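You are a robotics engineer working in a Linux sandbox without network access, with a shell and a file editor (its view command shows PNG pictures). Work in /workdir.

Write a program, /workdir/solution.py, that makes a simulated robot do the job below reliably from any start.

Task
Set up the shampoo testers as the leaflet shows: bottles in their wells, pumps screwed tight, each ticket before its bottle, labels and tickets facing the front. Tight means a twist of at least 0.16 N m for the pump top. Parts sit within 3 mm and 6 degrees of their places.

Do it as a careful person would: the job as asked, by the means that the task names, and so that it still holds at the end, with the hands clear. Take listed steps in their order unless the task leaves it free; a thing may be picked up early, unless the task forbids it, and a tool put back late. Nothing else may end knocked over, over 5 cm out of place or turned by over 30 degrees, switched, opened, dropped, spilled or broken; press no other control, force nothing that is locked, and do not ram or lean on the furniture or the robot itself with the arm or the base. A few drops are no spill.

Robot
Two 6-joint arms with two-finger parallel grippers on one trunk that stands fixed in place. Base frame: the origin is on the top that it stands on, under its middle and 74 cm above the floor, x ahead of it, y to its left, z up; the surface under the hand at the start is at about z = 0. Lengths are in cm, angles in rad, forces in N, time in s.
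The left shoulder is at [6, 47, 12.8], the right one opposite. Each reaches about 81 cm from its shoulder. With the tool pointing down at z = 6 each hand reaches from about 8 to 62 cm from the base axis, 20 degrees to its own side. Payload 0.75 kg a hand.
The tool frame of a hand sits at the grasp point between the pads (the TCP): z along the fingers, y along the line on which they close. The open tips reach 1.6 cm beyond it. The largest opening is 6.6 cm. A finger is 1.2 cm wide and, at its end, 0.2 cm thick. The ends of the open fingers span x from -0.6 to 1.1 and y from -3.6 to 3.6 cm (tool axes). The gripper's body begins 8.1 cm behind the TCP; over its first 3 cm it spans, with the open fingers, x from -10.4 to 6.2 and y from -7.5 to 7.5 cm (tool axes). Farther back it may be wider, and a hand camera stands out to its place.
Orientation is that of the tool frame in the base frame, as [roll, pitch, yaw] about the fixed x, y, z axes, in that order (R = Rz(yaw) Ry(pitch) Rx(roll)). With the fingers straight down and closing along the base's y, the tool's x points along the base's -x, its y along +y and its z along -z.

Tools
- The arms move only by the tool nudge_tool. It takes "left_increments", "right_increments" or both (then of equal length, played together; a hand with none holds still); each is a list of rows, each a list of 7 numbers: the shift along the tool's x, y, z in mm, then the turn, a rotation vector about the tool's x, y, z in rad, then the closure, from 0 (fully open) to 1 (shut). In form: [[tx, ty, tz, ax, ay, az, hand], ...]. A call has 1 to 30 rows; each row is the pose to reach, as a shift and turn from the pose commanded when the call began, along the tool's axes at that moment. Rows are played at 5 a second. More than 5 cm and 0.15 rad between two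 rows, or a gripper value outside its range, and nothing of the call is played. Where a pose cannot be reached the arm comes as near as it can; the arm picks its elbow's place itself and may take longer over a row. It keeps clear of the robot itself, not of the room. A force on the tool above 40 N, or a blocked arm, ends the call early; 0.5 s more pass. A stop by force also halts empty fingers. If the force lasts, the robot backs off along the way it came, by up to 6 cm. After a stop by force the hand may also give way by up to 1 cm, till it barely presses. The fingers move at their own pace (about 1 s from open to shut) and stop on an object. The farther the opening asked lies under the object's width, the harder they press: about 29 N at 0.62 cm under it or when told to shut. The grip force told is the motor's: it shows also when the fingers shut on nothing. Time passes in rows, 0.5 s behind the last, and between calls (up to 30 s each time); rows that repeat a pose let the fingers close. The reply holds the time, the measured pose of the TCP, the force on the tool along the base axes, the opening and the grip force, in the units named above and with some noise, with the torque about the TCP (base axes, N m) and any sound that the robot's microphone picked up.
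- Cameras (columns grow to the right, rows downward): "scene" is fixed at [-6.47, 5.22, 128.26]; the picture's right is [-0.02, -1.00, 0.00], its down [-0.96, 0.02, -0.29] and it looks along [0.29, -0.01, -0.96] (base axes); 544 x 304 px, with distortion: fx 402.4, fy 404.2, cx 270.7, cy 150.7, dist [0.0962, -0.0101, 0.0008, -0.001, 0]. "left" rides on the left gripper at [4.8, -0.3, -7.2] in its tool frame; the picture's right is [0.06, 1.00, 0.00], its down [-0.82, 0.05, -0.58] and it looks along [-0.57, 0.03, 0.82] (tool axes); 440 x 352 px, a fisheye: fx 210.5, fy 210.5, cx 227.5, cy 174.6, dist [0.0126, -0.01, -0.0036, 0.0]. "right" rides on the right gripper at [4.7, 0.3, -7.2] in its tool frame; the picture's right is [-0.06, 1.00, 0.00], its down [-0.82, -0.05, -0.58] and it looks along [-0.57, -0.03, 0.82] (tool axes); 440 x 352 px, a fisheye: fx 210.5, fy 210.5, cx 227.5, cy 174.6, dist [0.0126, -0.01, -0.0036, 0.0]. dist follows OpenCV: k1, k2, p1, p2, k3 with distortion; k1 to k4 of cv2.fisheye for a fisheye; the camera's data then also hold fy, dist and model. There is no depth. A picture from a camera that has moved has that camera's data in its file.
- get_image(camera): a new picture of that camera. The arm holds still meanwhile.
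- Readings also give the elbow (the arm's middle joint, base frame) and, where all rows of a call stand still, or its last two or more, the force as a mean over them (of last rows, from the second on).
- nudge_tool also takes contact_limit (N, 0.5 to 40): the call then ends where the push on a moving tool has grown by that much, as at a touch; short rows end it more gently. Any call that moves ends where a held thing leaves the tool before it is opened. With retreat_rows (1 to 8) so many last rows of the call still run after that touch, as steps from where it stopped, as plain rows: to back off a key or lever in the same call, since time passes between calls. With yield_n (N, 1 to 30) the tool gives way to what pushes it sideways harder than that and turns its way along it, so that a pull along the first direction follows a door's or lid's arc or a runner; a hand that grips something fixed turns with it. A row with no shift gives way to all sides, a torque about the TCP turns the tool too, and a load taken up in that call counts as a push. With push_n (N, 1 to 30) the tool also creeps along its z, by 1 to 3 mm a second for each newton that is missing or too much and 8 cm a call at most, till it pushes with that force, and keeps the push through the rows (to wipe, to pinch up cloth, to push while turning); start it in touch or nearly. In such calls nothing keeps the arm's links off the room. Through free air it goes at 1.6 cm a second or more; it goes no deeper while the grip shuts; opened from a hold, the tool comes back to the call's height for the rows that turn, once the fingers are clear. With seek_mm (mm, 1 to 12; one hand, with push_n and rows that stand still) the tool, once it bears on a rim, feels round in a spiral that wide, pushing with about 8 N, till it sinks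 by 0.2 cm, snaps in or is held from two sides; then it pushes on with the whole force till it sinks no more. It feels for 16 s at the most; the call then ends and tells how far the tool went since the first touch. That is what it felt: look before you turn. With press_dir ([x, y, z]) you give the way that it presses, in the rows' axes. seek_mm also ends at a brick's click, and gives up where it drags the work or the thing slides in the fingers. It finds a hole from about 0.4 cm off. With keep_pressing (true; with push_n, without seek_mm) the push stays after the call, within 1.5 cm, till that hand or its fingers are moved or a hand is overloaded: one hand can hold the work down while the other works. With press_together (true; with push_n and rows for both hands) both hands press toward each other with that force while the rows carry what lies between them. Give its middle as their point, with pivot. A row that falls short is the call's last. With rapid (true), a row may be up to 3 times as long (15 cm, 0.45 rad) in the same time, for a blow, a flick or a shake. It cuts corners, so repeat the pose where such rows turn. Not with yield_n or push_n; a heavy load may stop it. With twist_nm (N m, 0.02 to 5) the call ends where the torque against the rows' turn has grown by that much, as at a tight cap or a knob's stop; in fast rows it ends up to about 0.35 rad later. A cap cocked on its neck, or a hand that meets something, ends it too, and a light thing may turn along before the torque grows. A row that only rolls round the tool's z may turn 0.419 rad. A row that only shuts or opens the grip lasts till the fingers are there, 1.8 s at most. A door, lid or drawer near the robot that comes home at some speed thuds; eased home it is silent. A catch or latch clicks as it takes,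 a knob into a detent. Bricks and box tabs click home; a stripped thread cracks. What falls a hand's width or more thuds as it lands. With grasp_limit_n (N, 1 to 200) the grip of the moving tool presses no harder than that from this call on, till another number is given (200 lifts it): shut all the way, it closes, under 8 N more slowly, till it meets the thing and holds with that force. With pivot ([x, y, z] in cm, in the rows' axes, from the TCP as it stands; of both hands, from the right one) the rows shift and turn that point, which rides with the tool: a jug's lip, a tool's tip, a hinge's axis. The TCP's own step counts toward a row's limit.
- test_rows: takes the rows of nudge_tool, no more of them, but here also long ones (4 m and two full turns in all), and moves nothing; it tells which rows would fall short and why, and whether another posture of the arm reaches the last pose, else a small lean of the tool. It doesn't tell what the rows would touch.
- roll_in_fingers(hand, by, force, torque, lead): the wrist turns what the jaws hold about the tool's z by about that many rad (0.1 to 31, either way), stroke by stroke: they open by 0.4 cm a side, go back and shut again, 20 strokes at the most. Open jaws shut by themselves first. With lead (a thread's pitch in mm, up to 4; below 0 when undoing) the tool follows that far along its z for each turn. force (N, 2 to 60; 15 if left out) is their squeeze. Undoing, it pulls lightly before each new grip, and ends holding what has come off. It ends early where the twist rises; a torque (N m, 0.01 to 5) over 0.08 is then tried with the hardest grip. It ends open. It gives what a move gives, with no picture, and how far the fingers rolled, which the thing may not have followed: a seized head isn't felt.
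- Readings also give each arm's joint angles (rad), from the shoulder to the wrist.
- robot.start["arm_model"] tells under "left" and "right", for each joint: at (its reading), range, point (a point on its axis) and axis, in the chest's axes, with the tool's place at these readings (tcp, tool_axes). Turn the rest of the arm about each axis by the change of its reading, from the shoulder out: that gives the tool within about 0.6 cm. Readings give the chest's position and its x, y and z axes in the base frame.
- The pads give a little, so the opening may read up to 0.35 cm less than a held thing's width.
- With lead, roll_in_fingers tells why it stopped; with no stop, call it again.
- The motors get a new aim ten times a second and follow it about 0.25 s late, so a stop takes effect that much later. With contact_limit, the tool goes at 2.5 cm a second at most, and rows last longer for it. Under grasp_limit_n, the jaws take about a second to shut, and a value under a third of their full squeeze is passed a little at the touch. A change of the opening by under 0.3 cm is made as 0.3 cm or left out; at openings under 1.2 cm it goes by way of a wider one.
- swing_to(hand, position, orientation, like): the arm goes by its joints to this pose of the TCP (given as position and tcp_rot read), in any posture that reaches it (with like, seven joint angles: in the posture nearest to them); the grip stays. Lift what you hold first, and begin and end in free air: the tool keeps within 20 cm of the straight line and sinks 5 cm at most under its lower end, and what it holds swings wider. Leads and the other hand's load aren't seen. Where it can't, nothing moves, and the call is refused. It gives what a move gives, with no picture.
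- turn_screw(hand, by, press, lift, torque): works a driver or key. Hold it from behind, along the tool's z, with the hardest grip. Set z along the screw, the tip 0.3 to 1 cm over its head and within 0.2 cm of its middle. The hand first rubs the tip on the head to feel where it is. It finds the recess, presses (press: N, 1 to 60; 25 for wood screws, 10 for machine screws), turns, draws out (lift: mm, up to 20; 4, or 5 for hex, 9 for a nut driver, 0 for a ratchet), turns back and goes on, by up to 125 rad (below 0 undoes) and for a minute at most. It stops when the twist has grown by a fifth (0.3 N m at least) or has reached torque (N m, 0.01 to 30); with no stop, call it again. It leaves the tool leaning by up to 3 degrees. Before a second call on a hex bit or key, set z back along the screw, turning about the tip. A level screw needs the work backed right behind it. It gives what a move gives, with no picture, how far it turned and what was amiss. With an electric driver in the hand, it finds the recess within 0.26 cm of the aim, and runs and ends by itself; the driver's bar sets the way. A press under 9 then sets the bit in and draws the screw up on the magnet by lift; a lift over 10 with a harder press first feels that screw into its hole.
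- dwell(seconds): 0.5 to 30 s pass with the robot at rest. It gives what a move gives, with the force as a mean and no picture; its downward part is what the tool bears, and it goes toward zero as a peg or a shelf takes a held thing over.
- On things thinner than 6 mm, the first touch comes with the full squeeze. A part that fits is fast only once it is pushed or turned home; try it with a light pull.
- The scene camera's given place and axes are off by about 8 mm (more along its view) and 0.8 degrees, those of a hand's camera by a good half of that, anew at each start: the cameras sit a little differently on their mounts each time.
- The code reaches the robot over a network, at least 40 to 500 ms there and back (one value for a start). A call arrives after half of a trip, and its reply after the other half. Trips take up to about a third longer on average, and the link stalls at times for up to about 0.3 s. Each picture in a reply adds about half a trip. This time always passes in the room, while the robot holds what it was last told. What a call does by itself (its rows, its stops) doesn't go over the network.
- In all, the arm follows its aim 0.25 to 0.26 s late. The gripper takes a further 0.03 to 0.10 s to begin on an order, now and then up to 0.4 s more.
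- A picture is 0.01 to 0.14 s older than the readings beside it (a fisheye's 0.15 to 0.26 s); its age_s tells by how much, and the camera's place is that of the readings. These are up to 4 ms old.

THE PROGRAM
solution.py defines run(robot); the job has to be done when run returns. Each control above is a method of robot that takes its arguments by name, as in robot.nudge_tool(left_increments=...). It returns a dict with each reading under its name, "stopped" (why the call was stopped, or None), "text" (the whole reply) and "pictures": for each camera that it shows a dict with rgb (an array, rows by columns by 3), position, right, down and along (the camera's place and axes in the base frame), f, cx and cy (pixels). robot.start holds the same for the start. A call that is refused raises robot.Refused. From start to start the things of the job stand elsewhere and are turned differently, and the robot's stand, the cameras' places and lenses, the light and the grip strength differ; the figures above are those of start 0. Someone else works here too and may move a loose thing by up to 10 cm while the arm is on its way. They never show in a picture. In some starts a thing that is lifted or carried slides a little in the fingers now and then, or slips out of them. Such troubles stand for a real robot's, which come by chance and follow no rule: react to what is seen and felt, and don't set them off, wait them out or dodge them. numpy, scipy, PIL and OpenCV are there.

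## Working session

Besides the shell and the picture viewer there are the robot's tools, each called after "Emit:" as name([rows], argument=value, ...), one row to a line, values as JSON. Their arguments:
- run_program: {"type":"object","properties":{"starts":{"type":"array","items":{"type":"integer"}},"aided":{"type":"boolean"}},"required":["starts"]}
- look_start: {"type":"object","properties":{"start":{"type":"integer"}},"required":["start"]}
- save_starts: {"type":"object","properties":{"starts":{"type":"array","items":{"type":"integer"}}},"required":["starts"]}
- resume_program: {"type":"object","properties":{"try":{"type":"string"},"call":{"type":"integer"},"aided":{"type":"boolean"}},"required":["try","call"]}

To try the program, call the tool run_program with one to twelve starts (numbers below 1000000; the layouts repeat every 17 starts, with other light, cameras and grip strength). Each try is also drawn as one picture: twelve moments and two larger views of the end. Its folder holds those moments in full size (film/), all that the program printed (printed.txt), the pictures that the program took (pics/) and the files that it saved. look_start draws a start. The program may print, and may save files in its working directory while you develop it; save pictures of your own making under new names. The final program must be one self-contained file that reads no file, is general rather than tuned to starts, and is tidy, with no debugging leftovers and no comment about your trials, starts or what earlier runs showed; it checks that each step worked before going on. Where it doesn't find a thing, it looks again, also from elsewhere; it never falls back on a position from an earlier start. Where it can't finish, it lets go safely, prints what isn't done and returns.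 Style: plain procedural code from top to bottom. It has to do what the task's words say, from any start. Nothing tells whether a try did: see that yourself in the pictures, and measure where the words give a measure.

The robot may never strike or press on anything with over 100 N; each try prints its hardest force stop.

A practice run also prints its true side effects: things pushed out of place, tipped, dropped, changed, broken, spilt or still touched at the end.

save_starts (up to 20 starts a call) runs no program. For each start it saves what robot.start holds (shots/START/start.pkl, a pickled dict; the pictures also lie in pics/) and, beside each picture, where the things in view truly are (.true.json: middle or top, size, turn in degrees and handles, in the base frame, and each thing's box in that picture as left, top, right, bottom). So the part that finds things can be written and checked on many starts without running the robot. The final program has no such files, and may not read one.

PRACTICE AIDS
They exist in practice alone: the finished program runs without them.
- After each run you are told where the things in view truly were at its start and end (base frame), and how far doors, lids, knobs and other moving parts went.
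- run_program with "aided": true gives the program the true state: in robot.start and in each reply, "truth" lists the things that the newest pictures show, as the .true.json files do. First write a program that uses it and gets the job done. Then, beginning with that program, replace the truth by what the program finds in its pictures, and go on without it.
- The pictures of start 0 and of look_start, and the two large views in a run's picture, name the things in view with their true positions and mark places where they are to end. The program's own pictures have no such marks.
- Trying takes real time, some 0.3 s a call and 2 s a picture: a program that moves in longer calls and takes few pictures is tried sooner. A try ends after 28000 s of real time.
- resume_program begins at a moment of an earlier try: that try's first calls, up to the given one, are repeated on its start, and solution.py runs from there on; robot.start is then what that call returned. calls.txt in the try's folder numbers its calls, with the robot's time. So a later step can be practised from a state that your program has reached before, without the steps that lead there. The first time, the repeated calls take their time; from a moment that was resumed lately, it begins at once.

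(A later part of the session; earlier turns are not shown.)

```bash
cd /workdir && cat src/f_room.py src/g_move.py src/h_plan.py
```

```text
# ---------------------------------------------------------------- free room and paths
# A path is a list of joint vectors. Obstacles are boxes with rounded upright edges.

ROBOT_BOXES = [(shift(*centre), np.array([r, r, height]), r) for centre, r, height in [
    ((0, 0, 0), 4.5, 120), ((0, 0, 0), 5.5, 5), ((6, 47, 0), 11, 2.5), ((6, -47, 0), 11, 2.5),
    ((6, 47, 0), 7, 8), ((6, -47, 0), 7, 8)]]
PARKED = {side: pose(DOWN, (20, -45 * MIRROR[side], 27)) for side in MIRROR}


def room_of(boxes):
    frames, half, rounding = (np.array(column) for column in zip(*boxes))
    half[:, :2] -= rounding[:, None]
    return dict(back=inv(frames)[:, :3], half=half, rounding=rounding)


def boxes_of(names):
    return [(place(name) @ local, half, r) for name in names
            for local, half, r in SHAPES[nodes[name]['kind']]['boxes']]


def obstacles(side, but=()):
    """All that this arm could meet, but for the named things and what it holds itself."""
    boxes = ROBOT_BOXES + belief['clutter'] + boxes_of(
        name for name in things() if name not in but and nodes[name]['parent'] != side)
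    other = OTHER[side]
    arm = arm_spheres(other, inverse(other, PARKED[other]), FULL_OPENING)
    return dict(room_of(boxes), arm=arm[-14:])


def gaps(spheres, room):
    """The distance of each sphere from the nearest box."""
    local = room['back'][:, :, :3] @ spheres[:, :3].T + room['back'][:, :, 3:]
    x, y, z = (abs(local) - room['half'][:, :, None]).transpose(1, 0, 2)
    across = (np.hypot(np.maximum(x, 0), np.maximum(y, 0)) + np.minimum(np.maximum(x, y), 0)
              - room['rounding'][:, None])
    distance = (np.hypot(np.maximum(across, 0), np.maximum(z, 0))
                + np.minimum(np.maximum(across, z), 0))
    return distance.min(0) - spheres[:, 3]


def filling(kind):
    """Spheres that fill a thing."""
    if 'pump' in kind:
        return np.array([[0, 0, z, .2] for z in np.linspace(TUBE_TIP + .2, -2, 8)]
                        + [[0, 0, -1, .46], [0, 0, .9, 1.55], [0, 0, 2.4, 1.15], [0, -2.6, 2.9, .35]])
    if 'bottle' in kind:
        return np.array([[x, y, z, 1] for x in (-1.16, 1.16) for y in (-1.16, 1.16)
                         for z in (1, 2.7, 4.4, 6, 7.6)] + [[0, 0, 9.4, 1.1]])
    return np.array([[x, 0, z, .15] for x in np.linspace(-2.85, 2.85, 7)
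                     for z in np.linspace(.15, 5.05, 6)])


def load_of(side):
    return next((name for name in things() if nodes[name]['parent'] == side), None)


def load_spheres(side):
    """The held thing's spheres in the tool's frame, or None."""
    name = load_of(side)
    if name:
        spheres = filling(nodes[name]['kind'])
        return np.c_[apply(nodes[name]['T'], spheres[:, :3]), spheres[:, 3]]


def clearance(side, q, opening, room, load=None):
    """The least gap round the arm. Fingertips and load may come close to the top."""
    spheres = np.delete(arm_spheres(side, q, opening), -5, 0)
    tips = 2 * len(FINGER_SPHERES)
    spheres[tips:, 3] += 0.4
    low = spheres[:, 2] - spheres[:, 3]
    least = min(5 * low[:tips].min(), low[tips:].min(),
                (norm(spheres[tips:, None, :3] - room['arm'][:, :3], axis=2)
                 - spheres[tips:, 3:] - room['arm'][:, 3]).min() - 4)
    if load is not None:
        load = np.c_[apply(forward(side, q), load[:, :3]), load[:, 3]]
        least = min(least, (load[:, 2] - load[:, 3]).min() + 1)
        spheres = np.r_[spheres, load]
    return min(gaps(spheres, room).min(), least)


def within_range(path):
    """No joint gets out of its range, or farther out of it than it begins."""
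    return min(joint_room(q) for q in path) >= min(0, joint_room(path[0]) - .01)


def path_is_clear(side, path, opening, room, load, margin):
    """The margin is eased at an end of the path that lies nearer than that to something."""
    if not within_range(path):
        return False
    ends = [clearance(side, path[k], opening, room, load) for k in (0, -1)]
    lowest = min(forward(side, path[k])[2, 3] for k in (0, -1)) - .5
    for k in np.random.default_rng(0).permutation(len(path)):
        need = min(margin, ends[0] - .15 + .12 * k, ends[1] - .15 + .12 * (len(path) - 1 - k))
        if (clearance(side, path[k], opening, room, load) < need
                or forward(side, path[k])[2, 3] < min(lowest, 15)):
            return False
    return True


def joint_line(a, b):
    return list(np.linspace(a, b, 2 + int(abs((b - a) * [1, 1, .8, .5, .5, .3]).max() / .03)))


def straight(side, A, B):
    distance, angle = apart(A, B)
    return [inverse(side, between(A, B, s))
            for s in np.linspace(0, 1, 2 + int(max(distance / 1.2, angle / .08)))]


def is_smooth(path):
    path = np.array(path)
    return not np.isnan(path).any() and abs(np.diff(path, axis=0)).max() < .5


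def level_carry(side, A, B, long_way):
    """A path on which the tool turns about the vertical alone, so that a load stays upright."""
    angle = yaw_of(B @ inv(A))
    angle -= long_way * 2 * np.pi * np.sign(angle)
    end = pose(rz(angle) @ A[:3, :3], B[:3, 3])
    count = 2 + int(max(norm(B[:3, 3] - A[:3, 3]) / 1.5, abs(angle) / .08))
    return [inverse(side, pose(between(end, B, s)[:3, :3] @ end[:3, :3].T @ rz(s * angle) @ A[:3, :3],
                               A[:3, 3] + s * (B[:3, 3] - A[:3, 3])))
            for s in np.linspace(0, 1, count)]


def ways_out(side, q):
    """Paths that lead away from a posture: up, up and towards the shoulder, or back and up."""
    T = forward(side, q)
    inward = unit((SHOULDER[side] - T[:3, 3]) * [1, 1, 0])
    paths = [[q]]
    for back, height in ((0, 4), (0, 9), (7, 0), (7, 7), (0, 15), (0, 21)):
        if back and T[2, 2] < -.97:
            continue
        corner = T @ shift(z=-back)
        for lean in (0, .3, .7, 1.2):
            path = straight(side, T, corner)[:-1] if back else []
            path += straight(side, corner, shift(*height * (lean * inward + [0, 0, 1])) @ corner)
            if is_smooth(path) and within_range(path):
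                paths.append(path)
                break
    return paths


def find_path(side, a, b, opening, room, load=None, upright=False, margin=1.5):
    """A clear path between two postures, or None."""
    def crossings(p, q):
        if upright:
            return [level_carry(side, forward(side, p), forward(side, q), way) for way in (0, 1)]
        high = np.r_[(p[0] + q[0]) / 2, -.1, 1.45, 0, 1.5, (p[5] + q[5]) / 2]
        higher = np.r_[(p[0] + q[0]) / 2, -.5, 1.6, 0, 1.2, (p[5] + q[5]) / 2]
        return [joint_line(p, q)] + [joint_line(p, via) + joint_line(via, q)[1:]
                                     for via in (high, higher)]

    pairs = [(up, down[::-1]) for up in ways_out(side, a) for down in ways_out(side, b)]
    pairs.sort(key=lambda pair: len(pair[0]) + len(pair[1]))
    for least in (margin, margin / 2):
        for up, down in pairs:
            for across in crossings(up[-1], down[0]):
                path = up[:-1] + across + down[1:]
                if is_smooth(path) and path_is_clear(side, path, opening, room, load, least):
                    return path
    return None


# ---------------------------------------------------------------- moving the arms
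# The joints are soft: each command is set off by the expected sag, and by the friction against
# the way in which a joint is driven. Friction and a bias are learnt from where the arm rests.

SAG = np.array([0, 3.2, 2.5, 20, 14, 0]) / 1000
FRICTION = np.array([4, 11, 9, 2.5, 3, 5.5]) / 1000
hands = {}


def begin_hands(start):
    for side in MIRROR:
        hands[side] = dict(command=reading(start, side), closure=0, way=np.zeros(6),
                           bias=np.zeros(6), friction=FRICTION)


def sag(side, q):
    T, axes, points = links(side, q)
    weights = [((points[1] + points[2]) / 2, .8, 2), (.55 * points[2] + .45 * points[3], .75, 4),
               (points[3] + 7 * T[:3, 2], .75, 6)]
    return SAG * sum(mass * .098 * (np.cross(centre - points, [0, 0, -1]) * axes).sum(1)
                     * (np.arange(6) < joints) for centre, mass, joints in weights)


def command_for(side, q):
    hand = hands[side]
    return forward(side, q - nodes[side + ' arm']['offsets'] - sag(side, q)
                   + hand['friction'] * hand['way'] + hand['bias'])


def note(reply):
    take_readings(reply)
    return reply


def send(robot, side, commands, **options):
    """Plays these commanded poses, one row each."""
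    hand = hands[side]
    for first in range(0, len(commands), 30):
        steps = [pose_step(inv(hand['command']) @ T) for T in commands[first:first + 30]]
        rows = [[*(10 * step[:3]).tolist(), *step[3:].tolist(), hand['closure']] for step in steps]
        reply = note(robot.nudge_tool(**{side + '_increments': rows}, **options))
        hand['command'] = commands[first:first + 30][-1]
        if reply['stopped']:
            get_in_step(robot, side)
            break
    return reply


def timed(side, path, speed):
    """Spreads a path over rows, starting and ending gently. The speed is in cm a row."""
    poses = [forward(side, q) for q in path]
    lengths = [max(distance, 32 * angle, 20 * abs(b - a).max(), 1e-6) for a, b, (distance, angle)
               in zip(path, path[1:], map(apart, poses, poses[1:]))]
    along = np.r_[0, np.cumsum(lengths)]
    count = int(np.ceil(along[-1] / speed)) + (2 if along[-1] > speed / 2 else 0)
    pace = np.minimum(np.minimum(np.arange(count) + 1, count - np.arange(count)), 3) if count > 4 \
        else np.ones(count)
    marks = np.cumsum(pace) / pace.sum() * along[-1]
    return np.array([np.interp(marks, along, column) for column in np.array(path).T]).T


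def play(robot, side, path, speed=3, driven=1, **options):
    hand, commands, last = hands[side], [], path[0]
    for q in timed(side, path, speed):
        hand['way'] = driven * np.where(abs(q - last) > 3e-4, np.sign(q - last), hand['way'])
        commands.append(command_for(side, q))
        last = q
    while True:
        distance, angle = apart(hand['command'], commands[0])
        if distance < 4.5 and angle < .14:
            break
        commands.insert(0, between(hand['command'], commands[0], .5))
    return send(robot, side, commands + commands[-1:] * 2, **options)


def joints_for(side, T):
    return inverse(side, T @ inv(nodes[side]['T']))


def settle(robot, side, T, tolerance=.12, tries=4):
    """Corrects the pose of a hand in free air. Returns how far off it is left.

    Only the joints that matter are driven; the others rest in the middle of their friction."""
    hand = hands[side]
    for attempt in range(tries + 1):
        now, H = true_joints(side), place(side)
        miss = np.r_[(T - H)[:3, 3], 8 * turn_of(T[:3, :3] @ H[:3, :3].T)]
        if norm(miss) < tolerance or attempt == tries:
            return norm(miss)
        _, axes, points = links(side, now)
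        J = np.c_[np.cross(axes, H[:3, 3] - points), 8 * axes].T
        step = np.linalg.solve(J.T @ J + 9 * np.eye(6), J.T @ miss)
        step *= abs(step) * norm(J, axis=0) > .25 * norm(miss)
        hand['way'] = np.sign(step)
        send(robot, side, [command_for(side, now + step)] * 3)
        short = np.clip(now + step - true_joints(side), -.008, .008)
        hand['friction'] = np.clip(hand['friction'] + .35 * short * hand['way'], FRICTION / 2,
                                   2 * FRICTION)
        hand['bias'] = np.clip(hand['bias'] + .35 * short, -.012, .012)


def get_in_step(robot, side):
    """Makes the commanded pose known again; the hand stays where it is."""
    hand = hands[side]
    hand.update(way=np.zeros(6), bias=np.zeros(6))
    T = hand['command'] = command_for(side, true_joints(side))
    note(robot.swing_to(hand=side, position=T[:3, 3].tolist(),
                        orientation=Rotation.from_matrix(T[:3, :3]).as_euler('xyz').tolist(),
                        like=np.insert(inverse(side, T), 2, 0).tolist()))


def relax(robot, side):
    """Takes the strain off a hand that presses on something."""
    play(robot, side, [true_joints(side)] * 2, driven=0)


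def set_opening(robot, side, opening, **options):
    hands[side]['closure'] = float(np.clip(1 - opening / FULL_OPENING, 0, 1))
    return send(robot, side, [hands[side]['command']] * 2, **options)


def slide(robot, side, T, speed=1.5, **options):
    """Moves the hand in a straight line."""
    goal = T @ inv(nodes[side]['T'])
    return play(robot, side, straight(side, forward(side, true_joints(side)), goal), speed, **options)


def reach(robot, side, T, tolerance):
    """Moves the hand a short way and corrects its pose. Tells whether nothing was in the way."""
    slide(robot, side, T, 1)
    return apart(place(side), T)[0] < 1.3 and settle(robot, side, T, tolerance, 5) < .5


def go_to(robot, side, T, upright=False, but=(), speed=3):
    """Moves the hand to a pose on a clear path. Tells whether it got there."""
    goal = joints_for(side, T)
    if joint_room(goal) < 0:
        return False
    path = find_path(side, true_joints(side), goal, nodes[side + ' arm']['opening'],
                     obstacles(side, but), load_spheres(side), upright)
    hands[side]['bias'] = np.zeros(6)
    if path is None or play(robot, side, path, speed)['stopped']:
        return False
    if apart(place(side), T)[0] > 1.2:
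        get_in_step(robot, side)
    return True


def park(robot, side):
    return (apart(place(side), PARKED[side])[0] < 4
            or go_to(robot, side, PARKED[side], speed=4))


def travel(robot, side, T, **options):
    """Only one arm is out at a time."""
    return park(robot, OTHER[side]) and go_to(robot, side, T, **options)


# ---------------------------------------------------------------- planning a move of a thing
# A grasp is the tool's pose in the thing's frame. The ease of a step runs from 0 (impossible)
# to 1 (ample room for the arm and its joints).

APPROACH = 5.5
LIFT = {'bottle': 3.6, 'ticket': 2.8, 'pump': 2}
ENTRY = {'bottle': 3.6, 'ticket': 2.5, 'pump': 9.8}


def family(name):
    return next(word for word in LIFT if word in name)


def make_grasp(T, width, opening, cost, final=True):
    return dict(T=T, width=width, opening=opening, cost=cost, final=final)


def pump_roll(T):
    """The turn about a pump's axis that brings its x on top."""
    return np.arctan2(T[2, 1], T[2, 0])


def grasps_of(name):
    T, out = place(name), []
    if family(name) == 'bottle':
        for quarter in range(4):
            for tilt in (0, -15, 15, -30, 30, -45, 45, -60, 60):
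                G = pose(rz(quarter * np.pi / 2) @ ry(rad(tilt)) @ DOWN, (0, 0, 7.2))
                out += [make_grasp(G, 4.32, opening, (tilt / 60) ** 2 + 6.2 - opening)
                        for opening in (6.2, 5.5)]
    elif family(name) == 'ticket':
        for half in (0, np.pi):
            for tilt in (0, -12, 12, -25, 25, -40, 40):
                G = pose(rz(half) @ ry(rad(tilt)) @ DOWN, (0, 0, TICKET_TOP - 1.1))
                out.append(make_grasp(G @ shift(z=-1.3), .3, 1.7, (tilt / 45) ** 2))
    else:
        for flip in (0, np.pi):
            for tilt in range(40, 141, 10):
                for lean in (0, -12, 12):
                    G = pose(rz(pump_roll(T) + rad(lean)) @ ry(rad(tilt)) @ DOWN @ rz(flip),
                             (0, 0, .8)) @ shift(z=-1 if lean else -.55)
                    cost = ((tilt - 65) / 60) ** 2 + abs(lean) / 15 + .2 * (flip == 0)
                    out.append(make_grasp(G, 3.1, 4.1 if lean else 4.6, cost, tilt <= 90))
                for lean in (0, -25, 25, -45, 45):
                    for z, width in ((-1.2, .9), (-4, .4), (-6.5, .4)):
                        G = pose(rz(pump_roll(T) + rad(lean)) @ ry(rad(tilt)) @ DOWN @ rz(flip),
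                                 (0, 0, z)) @ shift(z=-1)
                        cost = 1 + ((tilt - 90) / 70) ** 2 + abs(lean) / 60 - z / 8
                        out.append(make_grasp(G, width, width + 1.3, cost, False))
    own = room_of(SHAPES[nodes[name]['kind']]['boxes'])
    return sorted((g for g in out if gaps(hand_spheres(g['T'], g['opening']), own).min() > .1),
                  key=lambda g: g['cost'])


def ease(side, poses, opening, room, load=None):
    postures, least = [], 1
    for T in poses:
        postures.append(inverse(side, T))
        least = min(least, (joint_room(postures[-1]) - .03) / .15)
        if least <= 0:
            return 0
    if abs(np.diff(postures, axis=0)).max(initial=0) > 1.2:
        return 0
    for q in postures:
        least = min(least, clearance(side, q, opening, room, load) - .1)
        if least <= 0:
            return 0
    return least


def ease_at(side, name, grasp, T, height, room, free_room):
    """The ease of reaching a thing at T with open fingers and of moving it above there."""
    at = T @ grasp['T']
    least = ease(side, [at @ shift(z=-back) for back in (0, 1.8, 3.6, APPROACH)], grasp['opening'],
                 room)
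    if least:
        load = filling(nodes[name]['kind'])
        load[:, :3] = apply(inv(grasp['T']), load[:, :3])
        least = min(least, ease(side, [shift(z=height * s) @ at for s in (.5, 1)], grasp['width'],
                                room))
        lifted = np.c_[apply(shift(z=height) @ at, load[:, :3]), load[:, 3]]
        least *= gaps(lifted, free_room).min() > .1
    return least


def resting_places(name, room):
    """Poses in which a thing can be put down for a while, the roomier ones first."""
    T = place(name)
    if family(name) == 'ticket':
        slots = [place('rest') @ shift(k * REST_PITCH, 0, REST_FLOOR) for k in (-1, 0, 1)]
        taken = [place(other)[:3, 3] for other in things() if 'ticket' in other and other != name]
        return [S @ pose(rz(half)) for S in slots for half in (0, np.pi)
                if all(norm(p - S[:3, 3]) > 4 for p in taken)]
    lying = np.eye(4)
    if family(name) == 'pump':
        roll = pump_roll(T)
        nozzle = np.clip(wrap(roll + np.pi / 2), -1.8, 1.8)
        lying = pose(ry(-np.pi / 2) @ rz(np.pi / 2 - nozzle), (0, 0, COLLAR_RADIUS))
    spheres, found = filling(nodes[name]['kind']), []
    for x in range(12, 50, 3):
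        for y in range(-36, 40, 3):
            for yaw in rad(np.arange(0, 360, 30)):
                X = flat_pose(x, y, yaw) @ lying
                gap = gaps(np.c_[apply(X, spheres[:, :3]), spheres[:, 3]], room).min()
                if gap > 2.5:
                    found.append((norm(X[:2, 3] - T[:2, 3]) / 15 - min(gap, 6) / 2, X))
    return [X for _, X in sorted(found, key=lambda entry: entry[0])]


def can_carry(side, name, grasp, start, end, room):
    load = filling(nodes[name]['kind'])
    load[:, :3] = apply(inv(grasp['T']), load[:, :3])
    a, b = (inverse(side, T @ grasp['T']) for T in (start, end))
    upright = family(name) == 'bottle' and start[2, 2] > .9
    return find_path(side, a, b, grasp['width'], room, load, upright) is not None


def plan_move(name, goals, banned=()):
    """The next move of a thing: to one of the goals if possible, else to a resting place.

    Returns the arm, the grasp, the thing's next pose and whether that is a goal; or None."""
    T, kind, grasps = place(name), family(name), grasps_of(name)
    rooms = {side: obstacles(side, [name]) for side in MIRROR}
    start = shift(z=LIFT[kind]) @ T

    def scored(side, grasp, X, height):
        value = ease_at(side, name, grasp, X, height, rooms[side], rooms[side])
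        return 2 * (1 - value) ** 2 if value else None

    picks, ends, direct = [], [], []
    for side in MIRROR:
        for grasp in grasps:
            pick = scored(side, grasp, T, LIFT[kind])
            if pick is not None:
                picks.append((grasp['cost'] + pick, side, grasp))
            if grasp['final']:
                costs = [(scored(side, grasp, X, ENTRY[kind]), k) for k, X in enumerate(goals)]
                costs = sorted((grasp['cost'] + cost, k) for cost, k in costs if cost is not None)
                if costs:
                    ends.append((costs[0][0], side, grasp))
                if pick is not None:
                    direct += [(pick + cost, side, grasp, goals[k]) for cost, k in costs[:3]]
    picks, ends, direct = (sorted(entries, key=lambda entry: entry[0])
                           for entries in (picks, ends, direct))
    best = None
    for cost, side, grasp, X in direct[:12]:
        if can_carry(side, name, grasp, start, shift(z=ENTRY[kind]) @ X, rooms[side]):
            best = dict(cost=cost, side=side, grasp=grasp, to=X, final=True)
            break
    if best and best['cost'] < 1.6 or not picks:
        return best
    detours = []
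    for X in resting_places(name, rooms['left']):
        first = next(((cost + put, side, grasp) for cost, side, grasp in picks[:10]
                      for put in [scored(side, grasp, X, LIFT[kind])] if put is not None), None)
        second = first and next((cost + pick for cost, side, grasp in ends[:24]
                                 for pick in [scored(side, grasp, X, LIFT[kind])]
                                 if pick is not None), 5)
        if first:
            detours.append((1 + first[0] + second, first[1], first[2], X))
            if sum(entry[0] < picks[0][0] + 4 for entry in detours) >= 25:
                break
    for cost, side, grasp, X in sorted(detours, key=lambda entry: entry[0])[:12]:
        if best and best['cost'] < cost:
            break
        if can_carry(side, name, grasp, start, shift(z=LIFT[kind]) @ X, rooms[side]):
            return dict(cost=cost, side=side, grasp=grasp, to=X, final=False)
    return best
```

```bash
cd /workdir && cat src/i_find.py src/j_things.py src/k_look.py
```

```text
# ---------------------------------------------------------------- finding things on the top
# The views vote on the colour at each point of a level grid. Where the votes form a thing's
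# cross-section, its shape is matched to the pictures.

CELL = 0.5
TINTS = {'fig': .26 * unit(HUES['fig']), 'olive': .28 * unit(HUES['olive']),
         'almond': .48 * unit(HUES['almond']), 'wood': .25 * unit(HUES['almond'])}
TOP_TINT = np.array([-.06, 0, .06])
GRID = np.stack(np.meshgrid(np.arange(-4, 70, CELL), np.arange(-48, 66, CELL), indexing='ij'), -1)


def ramp(value, low, high):
    return np.clip((value - low) / (high - low), 0, 1).astype(np.float32)


def likeness(view, colour):
    """For each pixel, how much it looks like this colour (0 to 1)."""
    if colour not in view:
        light = view['image'].mean(2)
        tint = view['image'] / (light[..., None] + .08)
        tint -= tint.mean(2, keepdims=True)
        if colour == 'dark':
            view[colour] = ramp(light, .75, .55) * ramp(norm(tint, axis=2), .3, .15)
        elif colour == 'white':
            view[colour] = (ramp(tint[..., 0] - tint[..., 2], .03, .1) * ramp(light, .5, .8)
                            * ramp(norm(tint, axis=2), .3, .2))
        elif colour == 'odd':
            view[colour] = np.maximum(ramp(abs(light - .95), .35, .5), ramp(norm(tint, axis=2), .05, .09))
        else:
            along = (tint + TOP_TINT) @ unit(TINTS[colour])
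            view[colour] = (ramp(along / norm(TINTS[colour]), .4, .9)
                            * ramp(along / (norm(tint + TOP_TINT, axis=2) + 1e-6), .72, .87))
    return view[colour]


def unexplained(view, known):
    """Marks the free pixels that show none of the known things."""
    mask = view['mask'].copy()
    for kind, T in known:
        for local, half, _ in SHAPES[kind]['boxes']:
            points = np.stack(np.meshgrid(*[np.linspace(-h, h, 2 + int(h)) for h in half]), -1)
            X = apply(inv(view['pose']) @ T @ local, points.reshape(-1, 3))
            X = X[X[:, 2] > .2 * norm(X, axis=1)]
            if len(X):
                cv2.fillConvexPoly(mask, cv2.convexHull(project(view, X).astype(np.int32)), 0)
    return cv2.erode(mask, np.ones((3, 3), np.uint8))


def votes(views, masks, colour, height):
    """The mean likeness over the grid at this height, with more weight on the nearer views."""
    points, total, weights = np.dstack([GRID, np.full(GRID.shape[:2], height)]), 0, .05
    for view, mask in zip(views, masks):
        uv = pixels(view, points)
        weight = (sample(mask, uv, cv2.INTER_NEAREST)
                  * view['f'] / 6 / np.maximum(norm(points - view['pose'][:3, 3], axis=-1), 25))
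        total, weights = total + weight * sample(likeness(view, colour), uv), weights + weight
    return (total / weights).astype(np.float32)


def peaks(scores, poses, shifts, count):
    """The best distinct poses. The scores are indexed by pose and by the two axes of shifts."""
    found = []
    similar = np.array([[apart(A, B)[1] < .6 for A in poses] for B in poses])
    while len(found) < count and scores.max() > 0:
        k, i, j = np.unravel_index(scores.argmax(), scores.shape)
        found.append(shift(*shifts[i, j]) @ poses[k])
        scores[similar[k]] *= norm(shifts - shifts[i, j], axis=2) > 3.5
    return found


def by_colour(views, kind, colour, poses, heights, count, allowed=True, known=()):
    """The likeliest places of a thing on the grid, tried in each of the poses."""
    reach = CELL * np.ceil(norm(SHAPES[kind]['point'], axis=1).max() / CELL + 4)
    offsets = np.arange(-reach, reach + CELL / 2, CELL)
    patch = np.stack(np.meshgrid(offsets, offsets, indexing='ij'), -1).reshape(-1, 2)
    masks = [unexplained(view, known) for view in views]
    layers, scores = [votes(views, masks, colour, z) for z in heights], []
    for T in poses:
        room = room_of([(T @ local, half, r) for local, half, r in SHAPES[kind]['boxes']])
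        gap = np.array([gaps(np.c_[patch, np.tile([z, 0], (len(patch), 1))], room) for z in heights])
        inside, round_it = ramp(gap, .3, -.1), (gap > .6) & (gap < 1.9)
        kernels = inside / inside.sum() - round_it / round_it.sum()
        scores.append(sum(cv2.filter2D(layer, -1, kernel.reshape(len(offsets), -1),
                                       borderType=cv2.BORDER_CONSTANT)
                          for layer, kernel in zip(layers, kernels)))
    return peaks(np.array(scores) * allowed - .12, poses, GRID, count)


def by_edges(views, kind, poses, reach, count, step=CELL):
    """The likeliest places of a thing within reach (along x and y) of any of the poses."""
    shifts = np.stack(np.meshgrid(*[np.arange(-r, r + .1, step) for r in reach], indexing='ij'), -1)
    moves = np.c_[shifts.reshape(-1, 2), np.zeros(shifts[..., 0].size)]
    scores = [edge_scores(views, kind, T, (), np.c_[moves @ T[:3, :3], 0 * moves]) for T in poses]
    return peaks(np.reshape(scores, (len(poses), *shifts.shape[:2])), poses, shifts, count)


def turned(T, step_deg, span_deg=360):
    return [pose(rz(yaw)) @ T for yaw in rad(np.arange(0, span_deg, step_deg))]


def shown(view, kind, T, others=()):
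    """How much of a thing's edges a view should show."""
    i = visible_edges(view, kind, T, others)
    return edge_geometry(view, kind, T, i)[2].sum() if len(i) else 0


def face_colour(views, colour, T, points, others):
    """The mean likeness at points on a face that looks along -y, and how well it was seen."""
    points, total, weights = apply(T, points), 0, 0
    for view in views:
        eye, uv = view['pose'][:3, 3], pixels(view, points)
        weight = (ramp(unit(points - eye) @ T[:3, 1], .2, .55) * view['f'] / 6
                  / norm(points - eye, axis=1) * sample(view['mask'], uv, cv2.INTER_NEAREST))
        for other in others:
            weight *= ~blocked(eye, points, *other)
        total += (weight * sample(likeness(view, colour), uv)).mean()
        weights += weight.mean()
    return total / (weights + 1e-6), weights


def patch_of(x, y, z):
    """Points that cover a range of x and of z."""
    return np.array([[a, y, b] for a in np.linspace(*x, 5) for b in np.linspace(*z, 5)])


# ---------------------------------------------------------------- the things of the job

LEVEL = np.eye(4)
LYING_PUMP = pose(ry(np.pi / 2), (0, 0, COLLAR_RADIUS))
LYING_BOTTLE = pose(ry(np.pi / 2), (0, 0, 2.16))
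LYING_TICKET = pose(rx(np.pi / 2), (0, 0, .15))
LEAFLET_BOTTLES = [(-3.1, 21.7), (.3, 21), (3.7, 20.2)]
PUMPS = ['pump 1', 'pump 2', 'pump 3']
WORK_AREA = (GRID[..., 0] > 2) & (GRID[..., 0] < 64) & (GRID[..., 1] < 54)


def is_known(name):
    return name in nodes and nodes[name]['kind'] is not None


def area_round(point, radius):
    return norm(GRID - point[:2], axis=2) < radius


def learn_from(views, name):
    """Tracks a thing through earlier views, the fullest first, to refine it and the cameras."""
    now, kind, good = belief['reply'], nodes[name]['kind'], 0
    for view in sorted(views, key=lambda v: -shown(v, kind, place(name))):
        take_readings(view['reply'])
        good += track(view, name, .6)['good']
    for view in views:
        take_readings(view['reply'])
        view['pose'] = place(view['camera'] + ' camera')
    take_readings(now)
    return good


def best_fit(views, kind, guesses, covariance_of):
    fits = [match(views, kind, T, covariance_of(T), surroundings()) for T in guesses]
    return max((fit for fit in fits if fit['amount'] > 15), key=lambda fit: fit['quality'],
               default=dict(quality=0))


def find_stand(views):
    """The stand comes first: it tells how the cameras really sit."""
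    for T in by_colour(views, 'stand', 'dark', turned(LEVEL, 5, 180), [STAND_TOP - .1], 1,
                       GRID[..., 0] > 14):
        fullest, scores = sorted(views, key=lambda view: -shown(view, 'stand', T))[:4], []
        for X in turned(LEVEL, 180):
            add_node('stand', T @ X, loose_on_top(T, 2, 4), None, 'stand')
            scores.append(np.mean([
                match([view], 'stand', T @ X, uncertainty('stand', view['camera'] + ' camera'))['quality']
                for view in fullest]))
        add_node('stand', T @ pose(rz(np.pi * np.argmax(scores))), loose_on_top(T, 2, 4), None, 'stand')
        if max(scores) < .65 or learn_from(views, 'stand') < 2:
            forget('stand')


def find_fixture(views, name, area=WORK_AREA):
    if name == 'leaflet':
        guesses = by_edges(views, name, [flat_pose(60, 8, rad(yaw)) for yaw in range(-110, -69, 4)],
                           (14, 30), 4, 1)
    else:
        colour, heights = {'rest': ('wood', [1, 2]), 'holder': ('white', [.3, 9.6])}[name]
        guesses = by_colour(views, name, colour, turned(LEVEL, 5, 180), heights, 3, area)
    fit = best_fit(views, name, guesses, lambda T: loose_on_top(T, 1, 4))
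    if fit['quality'] > .37:
        add_node(name, fit['T'], loose_on_top(fit['T'], .3, 1), None, name)


def read_leaflet(views):
    """The hues from left to right, as seen from the stand's front; None if they are unclear."""
    face = place('leaflet') @ LEAFLET_FACE @ inv(front_face(0))
    seen = [{hue: face_colour(views, hue, face, patch_of((x - .5, x + .8), 0, (z - 1, z + 1.4)), ())[0]
             for hue in HUES} for x, z in LEAFLET_BOTTLES]
    scores = {order: sum(colours[hue] for colours, hue in zip(seen, order))
              for order in permutations(HUES)}
    first, second = sorted(scores, key=scores.get, reverse=True)[:2]
    belief['lf'] = scores[first], scores[second]
    if scores[first] > .5 and scores[first] > scores[second] + .15:
        return first


def find_bottle(views, hue, area=WORK_AREA):
    body = hue + ' body'
    guesses = (by_colour(views, body, hue, turned(LEVEL, 15, 90), [2, 5, 8], 2, area)
               + by_colour(views, body, hue, turned(LYING_BOTTLE, 10), [1, 3], 2, area))
    fit = best_fit(views, body, guesses, lambda T: loose_on_top(T, .8, 12))
    if fit['quality'] > .5:
        add_node(hue + ' bottle', fit['T'], loose_on_top(fit['T'], .25, 3), None, body)


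def rest_slots():
    return [place('rest') @ shift(k * REST_PITCH, 0, REST_FLOOR) for k in (-1, 0, 1)]


def find_ticket(views, hue):
    card, face = hue + ' card', patch_of((-2.7, 2.7), -.16, (2.1, 4.9))
    colours = [max(face_colour(views, hue, T @ X, face, surroundings())[0] for X in turned(LEVEL, 180))
               for T in rest_slots()]
    belief['tc'] = colours
    fit = best_fit(views, card, [rest_slots()[np.argmax(colours)]],
                   lambda T: spread((.3, .2, .1), (5, .5, 2)))
    if fit['quality'] > .4:
        add_node(hue + ' ticket', inv(place('rest')) @ fit['T'],
                 spread((.2, .1, .05), (3, .5, 1.5)), 'rest', card)


def find_pumps(views, names, area=WORK_AREA):
    """Pumps are white: on the top they show by their colour, on the holder by their edges."""
    guesses = by_colour(views, 'pump axis', 'white', turned(LYING_PUMP, 10), [1.5], 9 * len(names),
                        area, surroundings())
    if is_known('holder'):
        H = place('holder')
        guesses += by_edges(views, 'pump axis', [shift(*H[:2, 3], .4) @ T for T in turned(LYING_PUMP, 15)],
                            abs(H[:2, :2]) @ [5, 12], 8)
    fits = [match(views, 'pump axis', T, spread(.5, (7, 7, FIXED)), surroundings()) for T in guesses]
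    names = list(names)
    for fit in sorted(fits, key=lambda fit: -fit['quality'] * min(fit['amount'] / 100, 1)):
        collar = apply(fit['T'], [0, 0, .9])
        free = gaps(np.array([[*collar, 0]]), room_of(boxes_of(things()))).min() > 1
        if names and free and fit['quality'] > .45 and 1 < collar[2] < 4:
            add_node(names.pop(0), fit['T'], spread(.3, (3, 3, FIXED)), None, 'pump axis')
            belief.setdefault('pq', []).append(fit['quality'])


def turn_node(name, angle, kind):
    """Turns a thing's own frame about its z, once its front is known."""
    node, F = nodes[name], np.eye(len(belief['P']))
    F[node['slot'], node['slot']] = adjoint(pose(rz(-angle)))
    belief['P'] = F @ belief['P'] @ F.T
    node.update(T=node['T'] @ pose(rz(angle)), kind=kind)


def find_label(views, name):
    """The label is on the side that least shows the thing's hue. Tells whether that is clear."""
    hue, plain = name.split()[0], []
    sides, label = ((4, patch_of((-1, 1), -2.17, (4.6, 7.8))) if 'bottle' in name
                    else (2, patch_of((-2, 2), -.16, (2.8, 4.2))))
    for X in turned(LEVEL, 360 / sides):
        colour, weight = face_colour(views, hue, place(name) @ X, label, surroundings([name]))
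        plain.append((colour * weight + .06) / (weight + .15))
    first, second = sorted(plain)[:2]
    belief['plain'] = plain
    if second - first > .27 and first < .42:
        turn_node(name, np.argmin(plain) * 2 * np.pi / sides, name)
        return True
    return False


def find_nozzle(views, name):
    """Tries the pump's nozzle all round its axis. Tells whether one way fits clearly best."""
    rolls, T = rad(np.arange(0, 360, 15)), place(name)
    fits = [match(views, 'nozzle', T @ pose(rz(roll)), spread(.06, (.5, .5, 6)),
                  surroundings([name]) + [('pump axis', T)]) for roll in rolls]
    scores = np.array([fit['quality'] * fit['amount'] / (fit['amount'] + 8) for fit in fits])
    best = scores.argmax()
    belief['nz'] = (scores[best], scores[abs(wrap(rolls - rolls[best])) > .7].max())
    if scores[best] > max(.45, .1 + scores[abs(wrap(rolls - rolls[best])) > .7].max()):
        turn_node(name, yaw_of(inv(T) @ fits[best]['T']), 'pump')
        loosen(name, spread(FIXED, (FIXED, FIXED, 6)))
        return True
    return False


def map_clutter(views):
    """Whatever else stands on the top counts as a box as high as a bottle."""
    known = surroundings()
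    odd = votes(views, [unexplained(view, known) for view in views], 'odd', 1) > .6
    cells = np.c_[GRID.reshape(-1, 2), np.tile([1.5, 0], (odd.size, 1))]
    odd &= (gaps(cells, room_of(boxes_of(things()) + ROBOT_BOXES)) > 3).reshape(odd.shape)
    odd &= (GRID[..., 0] > 4) & ~area_round(SHOULDER['left'], 19) & ~area_round(SHOULDER['right'], 19)
    odd = cv2.morphologyEx(np.uint8(odd), cv2.MORPH_OPEN, np.ones((5, 5), np.uint8))
    belief['clutter'] = []
    for outline in cv2.findContours(odd, cv2.RETR_EXTERNAL, cv2.CHAIN_APPROX_NONE)[0]:
        corners = GRID[outline[:, 0, 1], outline[:, 0, 0]]
        low, high = corners.min(0), corners.max(0)
        belief['clutter'].append((shift(*(low + high) / 2), np.r_[(high - low) / 2 + .5, 11.5], 0))


# ---------------------------------------------------------------- looking about

SURVEY = {'left': [(18, 38), (16, 12), (34, 6), (50, 16), (46, 36), (33, 24)],
          'right': [(14, -26), (16, -4), (36, 4), (50, -4), (50, -27), (32, -20)]}
SURVEY_ROLLS = [-2.2, -.6, 1.2, 2.4, .4, -1.4]
UNSEEN_ROOM = [(shift(60), np.array([42., 120, 12]), 0), (shift(30), np.array([60., 34, 12]), 0),
               (shift(80), np.array([28., 120, 28]), 0)]
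IN_HAND_SLACK = spread(.4, 8)


def snapshot(robot, camera):
    note(robot.dwell(seconds=.5))
    return make_view(robot.get_image(camera=camera)['pictures'][camera], camera)


def slack_of(name):
    """How far a thing may have moved unnoticed."""
    parent = nodes[name]['parent']
    if parent in MIRROR:
        return IN_HAND_SLACK
    if parent:
        return spread(.2, 5)
    return loose_on_top(name, 1.2, 12) + (spread(.2, (4, 4, 25)) if 'pump' in name else 0)


def look(robot, side, names, least=.5):
    """Takes a picture, learns from the stand and these things, and tells which of them showed."""
    view = snapshot(robot, side)
    if 'stand' not in names and shown(view, 'stand', place('stand')) > 60:
        track(view, 'stand', .65)
    view['found'] = [name for name in names if track(view, name, least, slack_of(name))['good']]
    return view


def viewpoints(side, target, distance, flattest, count=500):
    """Free poses of the hand from which its camera has the target in view."""
    random, found = belief['random'], []
    room, load, mount = obstacles(side), load_spheres(side), nodes[side + ' camera']['T'][:3, 3]
    for _ in range(count):
        slant = rad(flattest) * np.sqrt(random.uniform())
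        R = (rz(random.uniform(-np.pi, np.pi)) @ ry(np.pi - slant)
             @ rz(random.uniform(-np.pi, np.pi)) @ ry(rad(14)))
        T = pose(R, target - R @ (mount + distance * np.array([-.24, 0, .97])))
        q = inverse(side, T)
        if (joint_room(q) > .1 and abs(q[3]) < 1.4
                and clearance(side, q, FULL_OPENING, room, load) > 2.5):
            found.append(T)
    return found


def survey(robot):
    """Views of the whole top, from high above and with the wrists turned in many ways."""
    views = []
    for side in MIRROR:
        for (x, y), roll in zip(SURVEY[side], SURVEY_ROLLS):
            poses = sorted(viewpoints(side, np.array([x, y, 0]), 34, 40), key=lambda T: (
                abs(inverse(side, T)[[3, 5]] - [0, roll]) @ [.5, 1]))
            if any(travel(robot, side, T, speed=4) for T in poses[:4]):
                views.append(snapshot(robot, side))
        park(robot, side)
    return views + [snapshot(robot, 'scene')]


def look_from_elsewhere(robot, target, earlier, names=(), distance=21):
    """A view of the target from a side that the earlier views have not covered, or None."""
    covered = [unit(view['pose'][:3, 3] - target) for view in earlier
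               if norm(view['pose'][:3, 3] - target) < 1.7 * distance
               and sample(view['mask'], pixels(view, target[None]), cv2.INTER_NEAREST)[0]]
    others = [(kind, T) for kind, T in surroundings(names)]
    options = []
    for side in MIRROR:
        far_off = apart(place(side), PARKED[side])[0] < 4
        for T in viewpoints(side, target, distance, 55):
            eye = (T @ nodes[side + ' camera']['T'])[:3, 3]
            novelty = min([norm(unit(eye - target) - way) for way in covered] + [.8])
            hidden = any(blocked(eye, target[None], *other)[0] for other in others)
            effort = .02 * norm(inverse(side, T) - true_joints(side)) + .15 * far_off
            options.append((effort - novelty + hidden, side, T))
    for _, side, T in sorted(options, key=lambda option: option[0])[:8]:
        if travel(robot, side, T, speed=4):
            return look(robot, side, names)


def middle_of(name):
    height = {'bottle': 6, 'ticket': 3.5, 'pump': 1}[family(name)]
    return apply(place(name), [0, 0, height])


def study(robot, name, views):
    """Looks at a thing from new sides until its front is known. Tells whether it is."""
    views, close = list(views), 0
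    for _ in range(7):
        if 'pump' in name:
            if close >= 2 and find_nozzle(views, name):
                return True
        elif find_label(views, name):
            return True
        view = look_from_elsewhere(robot, middle_of(name), views, [name])
        if view:
            views.append(view)
            close += bool(view['found'])
    return False


def find(views, name, area=WORK_AREA):
    if name == 'stand':
        find_stand(views)
    elif name in ('rest', 'holder', 'leaflet'):
        find_fixture(views, name, area)
    elif 'bottle' in name:
        find_bottle(views, name.split()[0], area)
    elif 'ticket' in name and is_known('rest'):
        find_ticket(views, name.split()[0])
    elif 'pump' in name:
        find_pumps(views, [pump for pump in PUMPS if not is_known(pump)], area)
    return is_known(name)


def explore(robot):
    """Finds all the things and reads the leaflet. Returns the hues from left to right, or None."""
    names = (['stand', 'rest', 'holder', 'leaflet']
             + [hue + part for part in (' bottle', ' ticket') for hue in HUES] + PUMPS)
    views, order = [], None
    belief['clutter'] = UNSEEN_ROOM
    for _ in range(3):
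        fresh = survey(robot)
        views += fresh
        if is_known('stand'):
            learn_from(fresh, 'stand')
        if is_known('stand') or find(views, 'stand'):
            missing = [name for name in names if not is_known(name) and not find(views, name)]
            order = is_known('leaflet') and read_leaflet(views)
            if order and not missing:
                break
    if not order:
        return None
    map_clutter(views)
    for name in names[4:]:
        if is_known(name) and not study(robot, name, views):
            lose(name)
    return order


def lose(name):
    """Gives up the belief in a thing's pose; only the place round which to search is kept."""
    nodes[name].update(last=place(name)[:3, 3] * [1, 1, 0], kind=None)


def locate(robot, name):
    """Makes sure that a thing's pose is known, searching for it anew if it was lost."""
    if is_known(name):
        return True
    clutter, last = belief['clutter'], nodes.get(name, {}).get('last')
    for attempt in range(3):
        belief['clutter'] = clutter + UNSEEN_ROOM[:2]
        if last is None or attempt == 2:
            views, area = survey(robot), WORK_AREA
            learn_from(views, 'stand')
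        else:
            views, area = [], WORK_AREA & area_round(last, 16 + 10 * attempt)
            for _ in range(4):
                views += filter(None, [look_from_elsewhere(robot, last, views, distance=33)])
        belief['clutter'] = clutter
        if views and find(views, name, area):
            if study(robot, name, views):
                return True
            lose(name)
    return False
```

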